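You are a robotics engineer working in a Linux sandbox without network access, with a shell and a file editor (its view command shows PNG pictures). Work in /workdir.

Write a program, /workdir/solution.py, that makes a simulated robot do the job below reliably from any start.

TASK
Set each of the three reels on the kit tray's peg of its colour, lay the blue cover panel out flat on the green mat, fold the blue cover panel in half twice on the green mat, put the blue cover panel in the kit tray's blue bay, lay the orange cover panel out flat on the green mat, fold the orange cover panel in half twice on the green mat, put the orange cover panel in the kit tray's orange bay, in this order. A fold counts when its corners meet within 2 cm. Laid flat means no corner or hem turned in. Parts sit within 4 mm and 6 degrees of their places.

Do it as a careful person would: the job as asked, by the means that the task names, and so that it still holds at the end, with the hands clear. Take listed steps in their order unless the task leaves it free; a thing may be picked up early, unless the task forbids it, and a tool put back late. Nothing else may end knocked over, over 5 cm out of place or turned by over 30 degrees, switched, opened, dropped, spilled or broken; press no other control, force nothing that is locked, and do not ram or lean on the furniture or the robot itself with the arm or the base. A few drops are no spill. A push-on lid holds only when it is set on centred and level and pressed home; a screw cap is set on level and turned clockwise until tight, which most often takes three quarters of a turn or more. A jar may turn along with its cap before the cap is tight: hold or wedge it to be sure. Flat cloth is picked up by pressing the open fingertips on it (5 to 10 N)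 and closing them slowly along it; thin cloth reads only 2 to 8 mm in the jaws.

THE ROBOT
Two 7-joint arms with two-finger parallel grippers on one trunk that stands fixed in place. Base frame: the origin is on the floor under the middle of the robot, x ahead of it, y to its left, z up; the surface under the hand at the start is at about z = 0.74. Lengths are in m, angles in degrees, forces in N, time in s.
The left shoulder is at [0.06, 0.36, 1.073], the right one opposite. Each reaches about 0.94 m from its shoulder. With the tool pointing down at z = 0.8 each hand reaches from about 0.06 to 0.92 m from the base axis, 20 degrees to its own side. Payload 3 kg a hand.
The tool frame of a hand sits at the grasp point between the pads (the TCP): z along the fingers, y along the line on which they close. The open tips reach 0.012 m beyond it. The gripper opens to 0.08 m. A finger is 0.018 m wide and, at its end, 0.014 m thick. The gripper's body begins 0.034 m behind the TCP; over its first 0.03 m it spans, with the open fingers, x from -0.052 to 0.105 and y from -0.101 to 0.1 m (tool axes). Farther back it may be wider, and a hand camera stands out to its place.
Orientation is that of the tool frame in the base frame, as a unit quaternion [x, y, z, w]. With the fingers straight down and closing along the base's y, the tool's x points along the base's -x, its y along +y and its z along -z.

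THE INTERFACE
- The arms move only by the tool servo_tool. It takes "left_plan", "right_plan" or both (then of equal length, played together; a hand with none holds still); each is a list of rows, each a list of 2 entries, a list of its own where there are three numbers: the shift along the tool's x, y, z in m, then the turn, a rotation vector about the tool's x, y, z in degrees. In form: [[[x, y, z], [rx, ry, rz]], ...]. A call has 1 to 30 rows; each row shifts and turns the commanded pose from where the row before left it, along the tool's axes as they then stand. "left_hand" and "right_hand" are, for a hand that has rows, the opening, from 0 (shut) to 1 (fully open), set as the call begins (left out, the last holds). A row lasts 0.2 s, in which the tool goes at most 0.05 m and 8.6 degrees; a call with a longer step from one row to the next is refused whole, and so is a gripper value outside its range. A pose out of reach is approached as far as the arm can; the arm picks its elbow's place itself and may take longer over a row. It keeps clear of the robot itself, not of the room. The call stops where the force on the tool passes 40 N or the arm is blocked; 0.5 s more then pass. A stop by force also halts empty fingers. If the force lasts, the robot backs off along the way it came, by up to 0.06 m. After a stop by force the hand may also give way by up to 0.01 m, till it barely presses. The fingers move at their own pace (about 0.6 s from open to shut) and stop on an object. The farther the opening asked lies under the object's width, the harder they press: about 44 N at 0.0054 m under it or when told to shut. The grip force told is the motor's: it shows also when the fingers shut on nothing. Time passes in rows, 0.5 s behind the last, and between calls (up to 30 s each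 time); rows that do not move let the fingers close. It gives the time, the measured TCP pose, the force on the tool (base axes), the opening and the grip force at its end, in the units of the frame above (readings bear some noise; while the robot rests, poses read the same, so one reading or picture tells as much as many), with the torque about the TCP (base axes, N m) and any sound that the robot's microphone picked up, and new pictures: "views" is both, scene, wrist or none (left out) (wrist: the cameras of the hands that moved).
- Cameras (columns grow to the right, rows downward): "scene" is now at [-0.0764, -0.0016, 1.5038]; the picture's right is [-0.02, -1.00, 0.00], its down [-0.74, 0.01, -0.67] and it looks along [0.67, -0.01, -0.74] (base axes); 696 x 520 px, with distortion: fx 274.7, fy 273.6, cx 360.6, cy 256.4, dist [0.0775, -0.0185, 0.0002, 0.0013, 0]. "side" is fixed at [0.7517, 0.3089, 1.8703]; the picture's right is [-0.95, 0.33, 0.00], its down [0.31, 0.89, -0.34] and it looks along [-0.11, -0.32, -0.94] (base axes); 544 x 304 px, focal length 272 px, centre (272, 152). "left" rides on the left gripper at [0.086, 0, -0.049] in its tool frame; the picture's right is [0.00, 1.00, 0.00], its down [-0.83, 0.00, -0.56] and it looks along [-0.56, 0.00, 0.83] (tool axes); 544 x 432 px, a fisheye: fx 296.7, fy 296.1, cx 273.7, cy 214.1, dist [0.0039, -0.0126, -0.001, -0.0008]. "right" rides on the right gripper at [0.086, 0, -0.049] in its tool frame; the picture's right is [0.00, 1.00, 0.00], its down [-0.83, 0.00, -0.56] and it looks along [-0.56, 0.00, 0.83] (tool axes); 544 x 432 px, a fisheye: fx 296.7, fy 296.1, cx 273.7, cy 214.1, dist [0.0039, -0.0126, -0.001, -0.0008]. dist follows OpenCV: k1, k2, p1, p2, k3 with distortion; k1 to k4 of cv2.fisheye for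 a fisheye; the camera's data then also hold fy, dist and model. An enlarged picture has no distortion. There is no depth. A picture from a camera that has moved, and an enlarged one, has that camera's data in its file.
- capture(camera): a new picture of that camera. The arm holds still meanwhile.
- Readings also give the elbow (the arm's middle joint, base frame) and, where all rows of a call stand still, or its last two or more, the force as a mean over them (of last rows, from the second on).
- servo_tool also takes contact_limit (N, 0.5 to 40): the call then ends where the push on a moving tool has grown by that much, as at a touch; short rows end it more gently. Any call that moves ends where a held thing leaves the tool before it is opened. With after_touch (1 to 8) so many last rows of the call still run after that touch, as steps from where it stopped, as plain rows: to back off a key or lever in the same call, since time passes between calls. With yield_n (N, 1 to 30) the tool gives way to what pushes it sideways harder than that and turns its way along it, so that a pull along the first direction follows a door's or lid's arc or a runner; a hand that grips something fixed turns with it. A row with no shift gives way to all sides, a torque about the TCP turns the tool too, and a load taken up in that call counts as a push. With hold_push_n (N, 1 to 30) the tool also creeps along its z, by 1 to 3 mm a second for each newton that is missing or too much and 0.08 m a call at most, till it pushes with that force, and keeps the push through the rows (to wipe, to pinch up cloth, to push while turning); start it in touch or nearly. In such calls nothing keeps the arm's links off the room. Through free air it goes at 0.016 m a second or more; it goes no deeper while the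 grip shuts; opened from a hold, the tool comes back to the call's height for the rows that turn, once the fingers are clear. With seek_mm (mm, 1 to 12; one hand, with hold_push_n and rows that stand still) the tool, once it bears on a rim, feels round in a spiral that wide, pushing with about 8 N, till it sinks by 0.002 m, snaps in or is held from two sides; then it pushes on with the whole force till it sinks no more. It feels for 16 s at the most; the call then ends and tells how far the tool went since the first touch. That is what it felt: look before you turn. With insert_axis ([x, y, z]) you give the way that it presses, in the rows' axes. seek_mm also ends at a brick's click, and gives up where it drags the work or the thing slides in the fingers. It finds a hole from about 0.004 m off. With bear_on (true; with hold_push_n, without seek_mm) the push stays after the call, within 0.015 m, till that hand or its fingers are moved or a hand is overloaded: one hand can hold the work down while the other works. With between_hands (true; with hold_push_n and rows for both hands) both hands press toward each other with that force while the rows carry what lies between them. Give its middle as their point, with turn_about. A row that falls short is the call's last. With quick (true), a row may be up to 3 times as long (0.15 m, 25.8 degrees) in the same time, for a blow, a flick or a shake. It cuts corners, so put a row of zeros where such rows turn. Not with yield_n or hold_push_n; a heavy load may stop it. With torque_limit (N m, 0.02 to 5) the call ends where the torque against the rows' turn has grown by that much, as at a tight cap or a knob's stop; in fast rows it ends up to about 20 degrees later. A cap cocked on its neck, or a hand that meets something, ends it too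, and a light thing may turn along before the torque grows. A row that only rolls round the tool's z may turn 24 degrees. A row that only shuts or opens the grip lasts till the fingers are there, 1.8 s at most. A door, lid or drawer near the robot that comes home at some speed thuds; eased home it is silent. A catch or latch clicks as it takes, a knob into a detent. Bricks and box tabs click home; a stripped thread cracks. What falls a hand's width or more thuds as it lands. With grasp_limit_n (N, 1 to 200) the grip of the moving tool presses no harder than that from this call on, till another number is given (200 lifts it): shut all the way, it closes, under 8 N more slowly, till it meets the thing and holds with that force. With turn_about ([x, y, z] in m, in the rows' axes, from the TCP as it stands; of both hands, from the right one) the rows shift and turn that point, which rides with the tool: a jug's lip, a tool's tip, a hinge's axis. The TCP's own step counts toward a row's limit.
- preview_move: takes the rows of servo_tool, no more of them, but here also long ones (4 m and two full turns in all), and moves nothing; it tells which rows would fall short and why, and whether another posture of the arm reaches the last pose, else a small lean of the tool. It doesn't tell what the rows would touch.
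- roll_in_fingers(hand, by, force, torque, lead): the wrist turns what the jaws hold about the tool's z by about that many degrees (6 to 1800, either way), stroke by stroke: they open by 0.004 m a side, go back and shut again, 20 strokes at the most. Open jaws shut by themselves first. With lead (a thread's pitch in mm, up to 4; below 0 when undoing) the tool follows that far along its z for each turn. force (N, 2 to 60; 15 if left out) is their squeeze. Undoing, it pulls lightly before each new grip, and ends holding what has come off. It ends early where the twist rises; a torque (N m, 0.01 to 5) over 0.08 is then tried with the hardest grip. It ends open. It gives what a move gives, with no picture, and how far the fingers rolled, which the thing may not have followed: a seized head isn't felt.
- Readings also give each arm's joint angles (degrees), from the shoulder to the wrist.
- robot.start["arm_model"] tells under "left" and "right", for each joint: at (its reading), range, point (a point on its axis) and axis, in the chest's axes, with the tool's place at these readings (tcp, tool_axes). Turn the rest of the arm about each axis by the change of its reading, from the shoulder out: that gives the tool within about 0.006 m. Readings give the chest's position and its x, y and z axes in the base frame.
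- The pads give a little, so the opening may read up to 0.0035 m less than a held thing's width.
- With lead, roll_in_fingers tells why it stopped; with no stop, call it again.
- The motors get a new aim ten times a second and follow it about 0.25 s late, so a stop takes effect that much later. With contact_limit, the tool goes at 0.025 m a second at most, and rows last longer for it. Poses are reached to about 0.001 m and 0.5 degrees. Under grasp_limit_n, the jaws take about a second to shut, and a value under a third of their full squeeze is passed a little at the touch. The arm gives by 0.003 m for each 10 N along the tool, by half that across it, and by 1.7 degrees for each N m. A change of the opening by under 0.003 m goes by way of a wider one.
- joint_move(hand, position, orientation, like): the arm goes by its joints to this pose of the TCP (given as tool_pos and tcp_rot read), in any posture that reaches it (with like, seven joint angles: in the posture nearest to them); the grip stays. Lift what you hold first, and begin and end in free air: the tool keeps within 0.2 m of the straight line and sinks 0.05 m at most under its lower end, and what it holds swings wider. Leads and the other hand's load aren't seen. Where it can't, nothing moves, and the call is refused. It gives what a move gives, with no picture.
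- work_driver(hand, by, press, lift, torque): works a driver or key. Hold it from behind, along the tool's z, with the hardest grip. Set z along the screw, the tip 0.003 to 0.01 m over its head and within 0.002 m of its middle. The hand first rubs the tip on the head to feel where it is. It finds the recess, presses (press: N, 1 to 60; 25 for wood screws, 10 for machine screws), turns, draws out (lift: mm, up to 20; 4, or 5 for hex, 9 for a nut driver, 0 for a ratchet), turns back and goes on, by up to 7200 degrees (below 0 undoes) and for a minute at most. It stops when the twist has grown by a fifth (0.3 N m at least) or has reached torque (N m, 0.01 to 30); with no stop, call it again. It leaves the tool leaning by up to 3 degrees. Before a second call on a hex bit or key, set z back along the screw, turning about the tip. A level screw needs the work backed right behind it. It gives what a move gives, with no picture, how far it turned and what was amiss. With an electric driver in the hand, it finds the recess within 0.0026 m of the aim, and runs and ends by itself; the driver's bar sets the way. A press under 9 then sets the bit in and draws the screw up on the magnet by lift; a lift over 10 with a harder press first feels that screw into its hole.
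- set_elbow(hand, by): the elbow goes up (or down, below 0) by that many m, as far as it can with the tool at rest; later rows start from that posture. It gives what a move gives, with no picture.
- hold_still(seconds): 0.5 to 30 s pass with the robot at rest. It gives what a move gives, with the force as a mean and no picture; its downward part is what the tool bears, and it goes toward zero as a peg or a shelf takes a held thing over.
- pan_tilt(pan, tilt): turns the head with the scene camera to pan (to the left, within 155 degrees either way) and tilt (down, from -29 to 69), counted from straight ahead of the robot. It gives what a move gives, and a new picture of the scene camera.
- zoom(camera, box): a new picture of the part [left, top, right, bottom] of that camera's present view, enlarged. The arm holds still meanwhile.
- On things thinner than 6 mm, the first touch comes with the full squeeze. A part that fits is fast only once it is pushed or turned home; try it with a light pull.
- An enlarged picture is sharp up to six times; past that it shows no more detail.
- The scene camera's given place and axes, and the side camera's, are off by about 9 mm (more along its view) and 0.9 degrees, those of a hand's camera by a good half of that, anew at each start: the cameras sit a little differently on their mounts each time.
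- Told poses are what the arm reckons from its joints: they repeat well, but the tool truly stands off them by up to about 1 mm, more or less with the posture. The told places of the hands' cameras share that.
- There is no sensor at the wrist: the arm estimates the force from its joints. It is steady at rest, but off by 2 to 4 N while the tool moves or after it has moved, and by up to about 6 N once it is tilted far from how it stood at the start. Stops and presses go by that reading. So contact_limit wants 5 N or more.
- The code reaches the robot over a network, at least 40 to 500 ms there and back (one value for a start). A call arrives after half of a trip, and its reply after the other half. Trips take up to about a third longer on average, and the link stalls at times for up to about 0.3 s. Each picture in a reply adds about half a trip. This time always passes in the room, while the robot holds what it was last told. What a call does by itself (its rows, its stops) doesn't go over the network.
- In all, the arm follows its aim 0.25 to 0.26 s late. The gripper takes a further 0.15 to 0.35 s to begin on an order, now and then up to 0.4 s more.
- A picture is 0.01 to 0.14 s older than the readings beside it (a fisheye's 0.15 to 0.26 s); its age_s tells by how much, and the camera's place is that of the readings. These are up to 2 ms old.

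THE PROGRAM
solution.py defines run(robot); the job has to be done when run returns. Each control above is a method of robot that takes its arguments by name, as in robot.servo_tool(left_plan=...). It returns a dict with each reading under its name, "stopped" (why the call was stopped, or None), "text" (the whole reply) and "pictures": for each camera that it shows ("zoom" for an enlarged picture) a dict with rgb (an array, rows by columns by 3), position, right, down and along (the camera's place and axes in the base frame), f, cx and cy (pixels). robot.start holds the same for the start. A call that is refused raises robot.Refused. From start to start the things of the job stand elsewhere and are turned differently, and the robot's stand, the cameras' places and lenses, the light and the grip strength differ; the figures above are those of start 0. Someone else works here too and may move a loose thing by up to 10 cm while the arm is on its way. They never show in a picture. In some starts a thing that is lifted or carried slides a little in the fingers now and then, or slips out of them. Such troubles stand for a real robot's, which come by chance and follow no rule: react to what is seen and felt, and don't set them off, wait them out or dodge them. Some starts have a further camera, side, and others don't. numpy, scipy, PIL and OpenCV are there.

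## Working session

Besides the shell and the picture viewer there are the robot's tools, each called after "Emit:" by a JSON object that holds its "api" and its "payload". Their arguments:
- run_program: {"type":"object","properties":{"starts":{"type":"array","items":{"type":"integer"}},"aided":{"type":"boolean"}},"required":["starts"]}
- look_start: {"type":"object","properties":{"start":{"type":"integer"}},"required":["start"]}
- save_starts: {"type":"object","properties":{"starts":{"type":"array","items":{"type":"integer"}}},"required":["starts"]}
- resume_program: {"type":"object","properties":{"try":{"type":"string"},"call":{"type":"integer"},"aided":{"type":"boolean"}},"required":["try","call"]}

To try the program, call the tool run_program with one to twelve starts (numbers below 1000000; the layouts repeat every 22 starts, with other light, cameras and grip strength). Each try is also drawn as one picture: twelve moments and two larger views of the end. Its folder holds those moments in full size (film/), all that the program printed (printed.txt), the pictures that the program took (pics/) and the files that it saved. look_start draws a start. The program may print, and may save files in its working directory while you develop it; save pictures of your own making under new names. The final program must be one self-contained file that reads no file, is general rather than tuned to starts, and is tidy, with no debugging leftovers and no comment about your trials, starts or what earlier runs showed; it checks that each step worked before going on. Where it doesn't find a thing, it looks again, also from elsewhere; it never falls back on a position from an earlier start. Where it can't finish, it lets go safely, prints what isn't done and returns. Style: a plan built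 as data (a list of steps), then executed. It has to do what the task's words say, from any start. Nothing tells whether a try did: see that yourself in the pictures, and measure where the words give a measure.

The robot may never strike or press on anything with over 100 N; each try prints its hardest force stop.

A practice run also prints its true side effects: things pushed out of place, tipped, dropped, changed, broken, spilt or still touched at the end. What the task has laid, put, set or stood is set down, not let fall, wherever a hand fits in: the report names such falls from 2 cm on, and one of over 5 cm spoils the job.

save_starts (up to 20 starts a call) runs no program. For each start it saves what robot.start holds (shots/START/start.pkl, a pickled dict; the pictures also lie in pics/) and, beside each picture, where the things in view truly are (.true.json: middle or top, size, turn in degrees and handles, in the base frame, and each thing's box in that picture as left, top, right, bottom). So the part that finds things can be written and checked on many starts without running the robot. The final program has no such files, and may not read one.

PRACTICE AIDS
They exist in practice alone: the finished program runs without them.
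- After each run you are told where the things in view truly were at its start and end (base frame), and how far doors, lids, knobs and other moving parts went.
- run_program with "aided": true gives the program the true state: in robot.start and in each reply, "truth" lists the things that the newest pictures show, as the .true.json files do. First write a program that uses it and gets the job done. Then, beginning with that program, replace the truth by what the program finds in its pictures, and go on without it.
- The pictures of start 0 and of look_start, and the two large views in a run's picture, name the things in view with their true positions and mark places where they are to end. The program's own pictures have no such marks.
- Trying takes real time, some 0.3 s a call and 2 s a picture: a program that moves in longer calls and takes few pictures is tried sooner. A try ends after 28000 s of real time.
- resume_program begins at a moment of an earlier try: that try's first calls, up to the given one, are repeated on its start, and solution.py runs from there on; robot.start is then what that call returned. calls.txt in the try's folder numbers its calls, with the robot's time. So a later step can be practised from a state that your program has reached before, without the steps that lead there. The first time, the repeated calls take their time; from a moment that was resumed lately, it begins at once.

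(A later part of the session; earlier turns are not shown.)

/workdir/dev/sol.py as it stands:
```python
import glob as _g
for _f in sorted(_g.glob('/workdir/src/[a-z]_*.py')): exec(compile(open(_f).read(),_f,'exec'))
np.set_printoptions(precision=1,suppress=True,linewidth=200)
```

```bash
cd /workdir; cat dev/z1.py dev/hook.py dev/num.py dev/t17.py dev/ta.sh
```

```text
def tell(*a): trace('>>',*a)
def bay(colour):
    """corners in the bay's frame: x along the pegs, y outward from the bay's middle"""
    C,t=own(colour); b=DEV['bench']; s=np.sign(BAY_AT[colour])
    L=b.tray.local(C[:,:2]); return ' '.join(mm([l[0],l[1]*s-0.1155,c[2]-.744]) for l,c in zip(L,C))
def _scooped(r,b,at):
    b.eyes.camera('right'); tell('scooped',hands(),state(DEV['colour'])[2:])
after('scoop',_scooped)
after('stow',lambda r,b,c: tell('stowed',state(c)[2:9],bay(c),state(c)[-6:]))
after('fold_again',lambda r,b,c: tell('fold2',state(c)[2:]))
after('fold_once',lambda r,b,c: tell('fold1',state(c)[2:]))
_mv=Arms.move
def _mv2(self,goals,**k):
    _mv(self,goals,**k)
    if _sys._getframe(2).f_code.co_name=='stow':
        w=mm([self.width(h) for h in HANDS])
        if k.get('rest')==2: DEV['bench'].eyes.camera('scene'); C=own(DEV['colour'])[0]; tell('hang w',w,mm(self.at('right')[2]-C[:,2]),state(DEV['colour'])[2:9],joints())
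        if k.get('rest')==1: DEV['bench'].eyes.camera('right'); tell('laid w',w,state(DEV['colour'])[2:9],joints())
Arms.move=_mv2
VARIANTS=[dict(limit=200,depth=0.038),dict(limit=6,depth=0.038),dict(limit=200,depth=0.030),dict(limit=6,depth=0.046)]
def run(robot):
    bench=Bench(robot); N=DEV['N']=number(robot); DEV['topple']={0:'black',1:'blue',2:'orange',6:'black',12:'blue',21:'black'}.get(N)
    for name,action,args in make_plan():
        if action is lay_flat:
            DEV['colour']=args[0]; V=ORDER.index(N)+2*(args[0]=='orange')
            TUNE.update(VARIANTS[V%4]); TUNE.update([dict(clamp=0.005,end=0.012),dict(clamp=0.010,end=0.014)][V//2%2 if args[0]=='blue' else (V//4)%2])
            tell('VARIANT',args[0],{k:TUNE[k] for k in('limit','depth','clamp')})
        ok=carry_out(bench,name,action,args,1 if action in(fold_again,) else 2 if action is lay_flat else 4 if action is set_reel else 2)
        if not ok and 'reel' not in name: break
    bench.arms.park(); bench.eyes.head(*bench.table); trace('END',state('blue'),'|',state('orange'))
ORDER=[0,1,2,4,9,6,10,12,13,16,19,21]
def reel(c): t=TR.get({'black':'elastic reel'}.get(c,c+' thread reel')); return mm(np.array(t['centre'])-[*DEV['bench'].mat,.74]) if t else ''
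_mount=mount_reel
def mount_reel(bench,colour):
    if DEV.get('topple')==colour:
        DEV['topple']=None; a=bench.arms; xy=bench.reels[colour]; things=bench.obstacles(without=colour); r,h=REELS[colour]
        g=max((pose(xy,bench.floor(xy)+h-0.006,heading(xy-SHOULDER['right'])+180+s,50) for s in (0,-20,-40,-60,-80)),key=lambda q:min(clearance(q,things),.02))
        g=take_reel(bench,'right',colour,g); d=pose(g,bench.floor(xy)+r+0.012,g[3]-DEV['N']*7%60,-25)
        a.go('right',raised(g,.09),raised(d,.09),d); bench.let_go(['right']); bench.picked.clear(); raise Trouble('toppled')
    _mount(bench,colour)
_grasp=grasp_reel
def grasp_reel(bench,hand,colour,grip):
    if grip[4]<0: tell('lying at',reel(colour),'grip',mm(grip[:3]-[*bench.mat,.74]),grip[3:].round())
    return _grasp(bench,hand,colour,grip)
after('stand_reel',lambda r,b,v,c,xy: (b.eyes.camera('right'),tell('stood',c,reel(c))))


# ---------------- dev hook ----------------
import pickle as _pk, sys as _sys, time as _time
TR={}; LOG=[]; DEV=dict(colour='blue',n=0,t0=_time.time(),bench=None,f=open('trace.txt','w'))
def trace(*a): print(f"[{DEV['n']} t{DEV['bench'].arms.state['time_s']:.0f} w{_time.time()-DEV['t0']:.0f}]",*a,file=DEV['f'],flush=True)
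def mm(v): return ','.join(f'{x*1000:.0f}' for x in np.ravel(v))
_call=Arms.call
def _call2(self,control,**k):
    try: r=_call(self,control,**k)
    except Trouble as e: trace('REFUSED',control,k.get('hand'),str(e)[-60:]); raise
    DEV['n']+=1
    if control=='servo_tool': DEV['text']=r.get('text','')
    for t in r.get('truth') or []: TR[t['name']]=t
    if DEV['bench'] and DEV['bench'].mat is not None and 'right_elbow' in r:
        DEV['ew']=min(DEV.get('ew',9),r['right_elbow'][1]-DEV['bench'].mat[1]+0.62); DEV['ez']=min(DEV.get('ez',9),r['right_elbow'][2])
    if control=='joint_move': trace('jm',k['hand'][0],np.round(r[k['hand']+'_joint angles']).astype(int).tolist(),r[k['hand']+'_elbow'],'err',mm(np.array(k['position'])-r[k['hand']+'_tool_pos']))
    if control=='set_elbow': trace('elbow',k['hand'],f"{k['by']:.2f}",r[k['hand']+'_elbow'])
    who=[f.f_code.co_name for f,_ in __import__('traceback').walk_stack(_sys._getframe())]
    who=[w for w in who if w not in('wrapped','call','play','glide','move','go','wait','_call2','camera','head','above','<lambda>','<genexpr>')][:3]
    if r.get('stopped') and 'feel' not in who: trace('STOP',who[0],r['stopped'][11:80],hands())
    elif 'short' in r.get('text','') : trace('SHORT',who[0],r['text'][max(0,r['text'].index('short')-80):][:200].replace(chr(10),' '))
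    if 'hold_push_n' in k and 'slide' in who: trace('slid',hands())
    if control in('capture','zoom'):
        p=dict(list(r['pictures'].values())[0]); f=f"my_{DEV['n']:03d}_{who[0]}.png"; cv2.imwrite(f,p.pop('rgb')[...,::-1]); b=DEV['bench']
        LOG.append(dict(n=DEV['n'],tag=who,file=f,cam=k['camera'],pic=p,truth=r.get('truth'),errors=b.eyes.errors,mat=b.mat,state={k:v for k,v in self.state.items() if k.endswith(('_pos','_rot','_width'))}))
        _pk.dump(LOG,open('log.pkl','wb'))
    return r
Arms.call=_call2
_init=Bench.__init__
def _init2(self,robot): _init(self,robot); DEV['bench']=self
Bench.__init__=_init2
def own(colour):
    t=TR.get(colour+' cover panel'); return (np.array(t['own_corners']),t) if t else (None,None)
def state(colour,yaw=0):
    C,t=own(colour)
    if C is None: return ''
    b=DEV['bench']; D=np.linalg.norm(C[:,None]-C[None],axis=2); top=f"top{t['top_z']*1000-742:.0f}"
    if D.max()<0.09:
        m=C.mean(0); return f"Q MAX {D.max()*1000:.0f} "+' '.join(mm([*turned(c[:2]-m[:2],-yaw),c[2]-0.742]) for c in C)+' '+top
    if D[0,1]<0.07 and D[2,3]<0.07:
        if colour=='orange': C=C[[2,3,0,1]]
        u=heading(C[2]-C[1]); return f"H near {mm(turned((C[0]-C[1])[:2],-u))} far {mm(turned((C[3]-C[2])[:2],-u))} ang {u:.1f} {top}"
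    return f"F open {t['lies_open']} "+' '.join(mm(c-[*b.mat,0.742]) for c in C)+f" {top}"
def after(name,fn,owner=None):
    old=getattr(owner,name) if owner else globals()[name]
    def wrapped(*a,**k):
        try: r=old(*a,**k)
        except Trouble as e: trace(name,'TROUBLE',e,hands()); raise
        fn(r,*a,**k); return r
    setattr(owner,name,wrapped) if owner else globals().__setitem__(name,wrapped)
def sh(s): b=DEV['bench']; return f"@{mm(s.middle-b.mat)} yaw {s.yaw:.1f} size {mm(s.size)} area {s.area/PANEL.prod():.3f}"
def hands(): a=DEV['bench'].arms; return ' '.join(f"{h[0]}:{mm(a.at(h)[:3]-[*DEV['bench'].mat,.742])} y{a.at(h)[3]:.0f} r{reach(h,a.at(h)):.2f} F{a.push(h):.0f} w{a.width(h)*1000:.1f}" for h in HANDS if a.at(h)[2]<0.9)
after('see_panel',lambda r,b,c,*a,**k: trace('see',c,sh(r),'diag',mm(np.linalg.norm(r.corners[:2]-r.corners[2:],axis=1)),'|',state(c)))
def _above(r,b,c,xy,hint):
    trace('above',c,sh(r),'|',state(c,r.yaw if hint==0 else hint))
after('see_from_above',_above)
after('press',lambda r,*a,**k: trace('press',hands(),'j6',[round(DEV['bench'].arms.state[h+'_joint angles'][5]) for h in a[1]]))
after('pinch',lambda r,*a,**k: trace('pinch',hands()))
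def _peeled(r,b,holds,*a):
    for hd in holds: b.eyes.camera(hd)
    trace('peel',hands(),'|',rel(DEV['colour'],list(holds.values())[0].edge,list(holds.values())[0].inward))
def rel(colour,o,yaw):
    C,t=own(colour); return '' if C is None else ' '.join(mm([*turned(c[:2]-o[:2],-yaw),c[2]-.742]) for c in C)
after('peel',_peeled)
after('draw_onto_mat',lambda r,*a: trace('lifted'))
after('slide',lambda r,b,s,g,t,*a,**k: trace('slide',r,'to',mm(g-b.mat),f'{t:.0f}'))
after('take_reel',lambda r,b,h,c,g: trace('take',c,hands()))
after('mount_reel',lambda r,b,c: trace('mounted',c))
after('shift_tray',lambda r,b,g: trace('tray',mm(b.tray.middle-b.mat),f'{b.tray.yaw:.0f} goal',mm(g.middle-b.mat),f'{g.yaw:.0f}'))
after('best_stroke',lambda r,b,g: trace('stroke',mm(r[1]),f'turn {r[0][-1][3]-r[0][0][3]:.0f} lag {b.tray_lag:.0f}'))
def _done(r,b,name,*a): trace('==',name,r,f"elbow-wall {DEV.pop('ew',0):.2f} elbowz {DEV.pop('ez',0):.2f}")
after('carry_out',_done)

_move=Arms.move
def _move2(self,goals,**k):
    try: _move(self,goals,**k)
    except Trouble as e: trace('MOVE',e,hands(),DEV['text'][:420].replace(chr(10),' '),[(self.state[h+'_joint angles'],self.state[h+'_elbow']) for h in goals]); raise
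Arms.move=_move2


START = {0.4726: 0, 0.5902: 1, 0.4973: 2, 0.604: 3, 0.4666: 4, 0.6206: 5, 0.5028: 6, 0.6357: 7, 0.4763: 8, 0.6134: 9, 0.6061: 10, 0.5906: 11, 0.6506: 12, 0.5061: 13, 0.5463: 14, 0.5122: 15, 0.5319: 16, 0.507: 17, 0.6659: 18, 0.591: 19, 0.5177: 20, 0.5416: 21, 0.5139: 22, 0.4993: 23, 0.6409: 40, 0.5927: 62, 0.5776: 84, 0.5211: 106, 0.5643: 128, 0.5245: 150, 0.6151: 172, 0.6556: 194, 0.5004: 216, 0.5286: 238, 0.554: 260}
def number(robot): return START.get(robot.start['left_tool_pos'][0],0)
def joints(): a=DEV['bench'].arms; return ' '.join(f"{h[0]}{np.round(a.state[h+'_joint angles']).astype(int).tolist()}".replace(' ','') for h in HANDS)
def shot(bench,hands_,tag):
    for hd in hands_: bench.eyes.camera(hd)
    tell(tag,hands(),'|',rel(DEV['colour'],np.array([bench.table[0,0],bench.mat[1]]),0))
_shut=shut_on
def shut_on(bench,holds,spot,jaws):
    if len(holds)==2: tell('risen',joints())
    _shut(bench,holds,spot,jaws)
    if len(holds)==2: shot(bench,['left'],'shut')
_pinch=pinch
def pinch(bench,touches,*a):
    before=own(DEV['colour'])[0]; _pinch(bench,touches,*a)
    bench.eyes.camera('left'); C,t=own(DEV['colour'])
    tell('gather',' '.join(mm(d[:2]) for d in C-before),'top',mm(t['top_z']-.742))
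after('take_hem',lambda r,b,h,o: tell('overhangs',mm(list(o.values()))))
import sys,pickle,glob,re; sys.path.insert(0,'dev')
exec(open('dev/sol.py').read())
# corners relative to c0, in the packet's frame (x from crease 2 to the open edges), at each stage
def show(C,yaw): return ' '.join('%3.0f,%3.0f'%tuple(1000*turned((c-C[0])[:2],-yaw)) +'|' for c in C[1:])+' M%2.0f'%(1000*np.linalg.norm(C[:,None]-C[None],axis=2).max())
for d in sorted(glob.glob(f'runs/{sys.argv[1]}_start*'),key=lambda d:int(d.split('start')[1])):
    L=pickle.load(open(d+'/log.pkl','rb')); tr=open(d+'/trace.txt').read(); out={}; yaw=0; col='blue'; was=None
    for e in L:
        if not e['truth']: continue
        T={t['name']:t for t in e['truth']}; l,r=np.array(e['state']['left_tool_pos']),np.array(e['state']['right_tool_pos']); tag=e['tag']
        if 'lay_flat' in tag and 'blue' in out and 'end' in out['blue']: col='orange'
        st='fold' if 'fold_again' in tag and tag[0]=='see_from_above' else 'pick' if tag[0]=='_scooped' else 'laid' if tag[0]=='_mv2' and e['cam']=='right' else 'end' if tag[0]=='see_from_above' and 'stow' in tag and was=='laid' else None
        t=T.get(col+' cover panel')
        if not st or not t: continue
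        was=st; C=np.array(t['own_corners']); C=C[[2,3,0,1]] if col=='orange' else C
        yaw=0 if st=='fold' else yaw if st=='end' else heading(l-r)-90
        out.setdefault(col,{})[st]=show(C,yaw)
    for col,o in out.items():
        v=re.search(r"VARIANT %s (.*)"%col,tr); print('%3s'%d.split('start')[1],col[0],'  '.join(o.get(k,'-'*30) for k in('fold','pick','laid','end')),re.sub(r"[{}' ]|0(?=\.)",'',v.group(1)) if v else '')
#!/bin/bash
# ta.sh run pattern [width]: trace lines of all starts of a run
cd /workdir; for f in $(ls -v runs/${1}_start*/trace.txt); do echo "== $(dirname $f | sed 's/.*start//')"; grep -E "$2" $f | sed -E 's/^\[[0-9]+ t[0-9]+ w[0-9]+\] (>> )?//; s/ y-?[0-9]+ r0/ r0/g; s/above (blue|orange) @[^|]*\|//' | cut -c1-${3:-170}; done
```

```bash
cd /workdir; cat dev/z2.py; cat dev/ik.py | head -60; cat dev/t16.py | head -60; dev/ta.sh 076 'MOVE|risen|REFUSED' 330 | head -60
```

```text
def tell(*a): trace('>>',*a)
def rect(c,size,yaw=0):
    C=c+turned(np.array(size)/2*SQUARE,yaw); return Sheet(np.concatenate([np.linspace(a,b,200,endpoint=False) for a,b in zip(C,np.roll(C,-1,0))]))
def reel(c): t=TR.get({'black':'elastic reel'}.get(c,c+' thread reel')); return mm(np.array(t['centre'])-[*DEV['bench'].mat,.74]) if t else ''
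_mount=mount_reel
def mount_reel(bench,colour):
    if colour in DEV['topple']:
        DEV['topple'].remove(colour); a=bench.arms; xy=bench.reels[colour]; things=bench.obstacles(without=colour); r,h=REELS[colour]
        view=bench.overview()
        g=max((pose(xy,bench.floor(xy)+h-0.006,heading(xy-SHOULDER['right'])+180+s,50) for s in (0,-20,-40,-60,-80)),key=lambda q:min(clearance(q,things),.02))
        to=free_spot(bench,view,colour,xy,lambda t:0.47<reach('right',t)<0.6 and bench.tray.gap(t)>0.12 and t[0]>bench.table[0,0]+0.12)
        g=take_reel(bench,'right',colour,g); d=pose(to,bench.floor(to)+r+0.014,g[3]-DEV['N']*37%150,-25)
        a.go('right',raised(g,.1),raised(d,.1),d); bench.let_go(['right']); bench.picked.clear(); raise Trouble('toppled')
    _mount(bench,colour)
_grasp=grasp_reel
def grasp_reel(bench,hand,colour,grip):
    if grip[4]<0: tell('lying at',reel(colour),'grip',mm(grip[:3]-[*bench.mat,.74]),grip[3:].round())
    return _grasp(bench,hand,colour,grip)
after('stand_reel',lambda r,b,v,c,xy: (b.eyes.camera('right'),tell('stood',c,reel(c))))
def dry_pinch(bench,swing,pitch):
    arms=bench.arms; TUNE.update(swing=swing); m=bench.mat+PANEL_AT
    hs=lambda z:{h:pose(m-SIDE[h]*np.array([0.1225,0]),z,180,SIDE[h]*pitch) for h in HANDS}
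    arms.travel(hs(0.87),jaws=0.039,elbows_out=True); res=[]
    for k in range(3):
        n=DEV['stops']
        try: press(arms,hs(MAT_Z+tip_height(pitch)),0.039,8)
        except Trouble: pass
        a=DEV['stops']-n; j=joints().split()[0]; arms.wait(HANDS,1,jaws=0,grasp_limit_n=12); res.append((a,DEV['stops']-n-a)); arms.lift(HANDS,0.78); arms.wait(HANDS,1,jaws=0.039,grasp_limit_n=200)
    tell('DRY',swing,pitch,f"r{reach('left',arms.at('left')):.2f}",res,j)
_c3=Arms.call
def _call3(self,control,**k):
    r=_c3(self,control,**k); DEV['stops']=DEV.get('stops',0)+bool(r.get('stopped')); return r
Arms.call=_call3
def run(robot):
    global see_panel,see_from_above
    bench=Bench(robot); N=DEV['N']=number(robot); DEV['topple']={3:{'black'},5:{'blue'},8:{'orange'},11:{'black'},14:{'blue'},18:{'black'}}.get(N,set()); plan=make_plan()
    for step in plan[:5]: carry_out(bench,*step,4)
    if N in (1,2,7,16,21,13):
        for swing,pitch in ((0.21,8),(0.28,8),(0.31,8),(0.28,16)): carry_out(bench,'dry',dry_pinch,(swing,pitch),1)
    TUNE.update(swing=0.28); w=Arms.width; Arms.width=lambda s,h: max(0.002,w(s,h))
    see_panel=lambda b,*a,**k: rect(b.mat+PANEL_AT,PANEL); SIZES=[(.292,.172),(.145,.172),(.145,.172),(.145,.172)]
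    def see_from_above(b,c,xy,hint):
        b.eyes.above('right',SHOULDER['right']+unit(xy-SHOULDER['right'])*min(reach('right',xy),0.7),0.28,wrap(hint+90,easy_yaw('right',xy),180))
        return rect(np.array([b.table[0,0]+0.128,b.handy]) if len(SIZES)==4 else xy,SIZES.pop(0))
    if N in (1,2,7,16,3,18):
        for step in plan[6:10]: carry_out(bench,*step,1)
    bench.stowed.add('blue'); carry_out(bench,*plan[10],2); bench.stowed.add('orange'); carry_out(bench,*plan[-1],2)
    bench.arms.park()
import pickle,sys,numpy as np
sys.path.insert(0,'/workdir/dev')
import glob
ns={}
exec(''.join(open(f).read() for f in sorted(glob.glob('/workdir/src/[a-z]_*.py'))),ns); globals().update(ns)
S=pickle.load(open('/workdir/shots/0/start.pkl','rb')); M=S['arm_model']; CH=np.array(S['chest position'])
def fk(hand,j):
    m=M[hand]; R=np.eye(3); t=CH.copy(); pts=[]; axs=[]
    for a,p,d in zip(m['axis'],m['point'],np.radians(np.array(j)-m['at'])):
        pts.append(R@p+t); axs.append(R@a); r=Rotation.from_rotvec(np.array(a)*d).as_matrix(); t=t+R@(p-r@p); R=R@r
    return R@m['tcp']+t,R@np.array(m['tool_axes']).T,np.array(pts),np.array(axs)
def swivel(hand,P):
    s,e,w=P[0],P[3],P[4]; u=unit(w-s); side=unit(np.cross(u,(0,0,1))); up=np.cross(side,u)
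    return -SIDE[hand]*math.degrees(math.atan2((e-s)@side,(e-s)@up))
def ik(hand,q,sw,j0=None):
    out=heading(q[:2]-SHOULDER[hand]); lo,hi=np.array(M[hand]['range']).T
    if j0 is None: j0=[-SIDE[hand]*out-sw,10+sw/2,sw,130,-sw/2,50,-SIDE[hand]*(out-wrap(q[3],easy_yaw(hand,q)))]
    def f(j):
        p,R,P,A=fk(hand,j); return [*(p-q[:3])*300,*(attitude(q).inv()*Rotation.from_matrix(R)).as_rotvec(degrees=True),0.3*(swivel(hand,P)-sw)]
    r=least_squares(f,np.clip(j0,lo+1,hi-1),bounds=(lo,hi)); return r.x,r.cost
def show(hand,q,sw):
    j,c=ik(hand,q,sw); p,R,P,A=fk(hand,j); return f"{hand[0]} sw{sw} {np.round(j).astype(int).tolist()} elbow {np.round(P[3],2).tolist()} wrist {np.round(P[4],2).tolist()}"+(f' COST {c:.1f}' if c>0.05 else '')
if __name__=='__main__':
    for j,h in (([52,6,-5,149,-36,19,84],'left'),([102,35,-48,145,138,16,-166],'right'),([74,28,-14,156,16,-25,-46],'left')):
        p,R,P,A=fk(h,j); print(np.round(p,3),np.round(P[3],3),round(swivel(h,P)))
    for mx in (0.44,0.49,0.59):
        print('hem, mat_x',mx)
        for hand,y in (('right',-0.0965),('left',0.035)):
            hold=Hold(np.array([mx-0.19,y]),0,-90*SIDE[hand],-13,TABLE_Z)
            for sw in (-40,-20,0,20,40,60): print(show(hand,hold.pose(-0.022,-0.019,22,0.08),sw))
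    print('pinch')
    for mx,my in ((0.44,-0.035),(0.49,0.015)):
        for sw in (-20,0,20,40,60): print(show('left',pose((mx-0.122,my),0.756,0,-8),sw))
exec(open('/workdir/dev/ik.py').read().split("if __name__")[0])
def jac(hand,j):
    p,R,P,A=fk(hand,j); return np.vstack([np.cross(A,p-P).T,A.T]),R
def meas(hand,j):
    J,R=jac(hand,j); Ji=np.linalg.pinv(J)
    roll=np.linalg.norm(Ji@np.r_[0,0,0,R[:,0]]); z=np.linalg.norm(Ji@np.r_[0,0,1,0,0,0])
    W=np.diag([1,1,1,.2,.2,.2]); s=np.linalg.svd(W@J)[1][-1]
    return f"smin {s:.3f} roll {roll:.1f} z {z:.1f} | levz {np.round(J[2],2).tolist()} levroll {np.round(R[:,0]@J[3:],2).tolist()}"
class R0: start=S
a=Arms(R0); a.middle=-0.035
if __name__=='__main__':
  print('pinch left')
  for xy in ((0.305,0.06),(0.355,0.01),(0.405,-0.04),(0.455,0.01)):
    for sw in (-0.1,0,0.1,0.21,0.28):
        for pitch in (8,20):
            j=a.posture('left',pose(xy,0.87,180,pitch),sw); P=fk('left',j)[2]; j2,c=ik('left',pose(xy,0.756,180,pitch),swivel('left',P),j)
            print(xy,f"r{reach('left',xy):.2f}",sw,pitch,np.round(j2).astype(int).tolist(),meas('left',j2).split('|')[0])
  print('hem')
  for rim,handy in ((0.25,-0.02),(0.25,-0.06),(0.30,-0.02)):
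    h=side_by_side(np.array([rim,handy]),0,TABLE_Z)['left']
    for sw in (-0.1,0,0.1,0.21,0.28):
        j=a.posture('left',raised(h.pose(0.03,0.10,10,0.08),0,(0,0.05)),sw); s=swivel('left',fk('left',j)[2]); print(rim,handy,sw,'hover',np.round(j).astype(int).tolist(),meas('left',j).split('|')[0])
        for q in (h.pose(-0.025,-0.019,22,0.08),h.pose(0.01,0.01,22,0),h.pose(0.082,0.09,5,0)):
            j,c=ik('left',q,s,j); print('     ',np.round(j).astype(int).tolist(),meas('left',j).split('|')[0],np.round(fk('left',j)[2][[3,4]],2).tolist(),f'{c:.1f}')
== 1
REFUSED joint_move left joint_move was refused: it found no way there; nothing moved
REFUSED joint_move right joint_move was refused: it found no way there; nothing moved
MOVE the left hand fell short of [ 2.55e-01  3.60e-02  7.49e-01 -9.00e+01 -1.30e+01 -1.90e+01] l:-135,210,106 r0.38 F2 w80.1 r:-129,-16,112 r0.33 F-3 w80.1 time_s: 302.8 left_tool_pos: [0.3054, 0.0753, 0.8476] left_tcp_rot: [0.694, 0.704, -0.006, 0.152] left_ft_force: [0.9, 2.0, 2.0] left_moment: [-0.07, 0.24, -0.1] left_gripper
MOVE a move was stopped in row 3 (left hand): the arm was blocked (arm near the other arm); the commanded pose is now the measured one l:-121,190,90 r0.40 F-1 w37.8 r:-122,12,89 r0.35 F-2 w37.8 time_s: 348.8 left_tool_pos: [0.3198, 0.0547, 0.832] left_tcp_rot: [0.7, 0.705, -0.082, 0.075] left_ft_force: [1.9, 1.5, -1.2] left_mome
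== 2
REFUSED joint_move right joint_move was refused: it found no way there; nothing moved
REFUSED joint_move left joint_move was refused: it found no way there; nothing moved
MOVE the left hand fell short of [ 2.55e-01  5.10e-02  7.49e-01 -9.00e+01 -1.30e+01 -1.90e+01] l:-136,26,106 r0.36 F1 w79.6 r:-131,-199,112 r0.34 F0 w80.0 time_s: 322.4 left_tool_pos: [0.3043, 0.09, 0.8477] left_tcp_rot: [0.694, 0.704, -0.006, 0.152] left_ft_force: [0.8, 1.3, 0.6] left_moment: [-0.05, 0.19, -0.08] left_gripper_w
MOVE a move was stopped in row 3 (right hand): the arm was blocked; the commanded pose is now the measured one l:-124,-15,37 r0.40 F-0 w38.2 r:-124,-154,36 r0.37 F-0 w37.4 time_s: 347.3 left_tool_pos: [0.3161, 0.0494, 0.7792] left_tcp_rot: [0.703, 0.702, -0.083, 0.076] left_ft_force: [-1.5, -0.4, -0.2] left_moment: [0.01, -0.12,
== 3
MOVE a move was stopped in row 21 (right hand): the arm was blocked (hand on something outside); the commanded pose is now the measured one r:97,-485,137 r0.60 F1 w47.8 time_s: 45.1 left_tool_pos: [0.4803, 0.55, 1.1498] left_tcp_rot: [0.384, 0.923, 0.001, 0.0] left_ft_force: [-0.4, -0.9, 0.3] left_moment: [0.04, 0.02, -0.05] lef
REFUSED joint_move right joint_move was refused: it found no way there; nothing moved
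risen l[-37,59,65,144,-119,46,27] r[-38,48,60,146,-121,34,32]
== 5
== 7
REFUSED joint_move right joint_move was refused: it found no way there; nothing moved
REFUSED joint_move left joint_move was refused: it found no way there; nothing moved
MOVE the left hand fell short of [ 2.55e-01  5.10e-02  7.49e-01 -9.00e+01 -1.30e+01 -1.90e+01] l:-136,125,105 r0.36 F2 w80.0 r:-130,-101,111 r0.34 F1 w80.0 time_s: 389.0 left_tool_pos: [0.304, 0.0902, 0.8473] left_tcp_rot: [0.694, 0.704, -0.007, 0.152] left_ft_force: [-1.2, -0.5, 2.2] left_moment: [0.05, -0.17, -0.08] left_gripp
== 8
== 11
MOVE a move was stopped in row 2 (right hand): the arm was blocked (forearm on something outside); the commanded pose is now the measured one r:90,-166,86 r0.56 F-1 w79.5 time_s: 51.6 left_tool_pos: [0.4808, 0.5491, 1.1503] left_tcp_rot: [0.383, 0.924, 0.001, 0.002] left_ft_force: [0.6, 0.9, 0.3] left_moment: [-0.08, -0.02, -0.0
MOVE a move was stopped in row 10 (right hand): the held thing left the tool; the commanded pose is now the measured one r:192,-156,155 r0.66 F1 w0.0 time_s: 88.9 left_tool_pos: [0.4806, 0.5477, 1.152] left_tcp_rot: [0.383, 0.924, 0.003, 0.002] left_ft_force: [-1.1, -1.6, 1.2] left_moment: [0.15, -0.32, -0.21] left_gripper_width
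== 13
MOVE a move was stopped in row 7 (right hand): the held thing left the tool; the commanded pose is now the measured one r:16,-124,136 r0.51 F2 w0.0 time_s: 36.1 left_tool_pos: [0.4811, 0.5486, 1.1503] left_tcp_rot: [0.383, 0.924, 0.001, 0.0] left_ft_force: [2.0, -0.4, -2.2] left_moment: [0.03, 0.2, -0.01] left_gripper_width: 0.0
MOVE a move was stopped in row 14 (right hand): the held thing left the tool; the commanded pose is now the measured one  time_s: 115.8 left_tool_pos: [0.4803, 0.5486, 1.1506] left_tcp_rot: [0.383, 0.924, 0.001, 0.0] left_ft_force: [-0.9, 0.1, -0.3] left_moment: [0.05, -0.19, -0.05] left_gripper_width: 0.0799 left_grasp_force: 0
== 14
MOVE the right hand fell short of [ 6.97000e-01 -9.80000e-02  8.16000e-01  2.02299e+02  5.00000e+01
== 16
MOVE a move was stopped in row 10 (right hand): the held thing left the tool; the commanded pose is now the measured one r:88,-263,147 r0.53 F0 w0.0 time_s: 78.3 left_tool_pos: [0.4801, 0.5489, 1.1502] left_tcp_rot: [0.381, 0.925, -0.001, 0.0] left_ft_force: [0.1, -0.2, 1.1] left_moment: [-0.13, 0.04, 0.06] left_gripper_width: 0
risen l[-37,58,66,150,-122,48,34] r[-34,42,60,152,-124,33,42]
== 18
risen l[-37,58,66,150,-122,48,35] r[-44,54,66,154,-124,44,33]
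== 21
MOVE a move was stopped in row 1 (right hand): the held thing left the tool; the commanded pose is now the measured one  time_s: 40.9 left_tool_pos: [0.4813, 0.5492, 1.1495] left_tcp_rot: [0.382, 0.924, 0.001, 0.002] left_ft_force: [0.9, 0.2, -0.5] left_moment: [-0.1, 0.12, -0.04] left_gripper_width: 0.0799 left_grasp_force: 0.1
```

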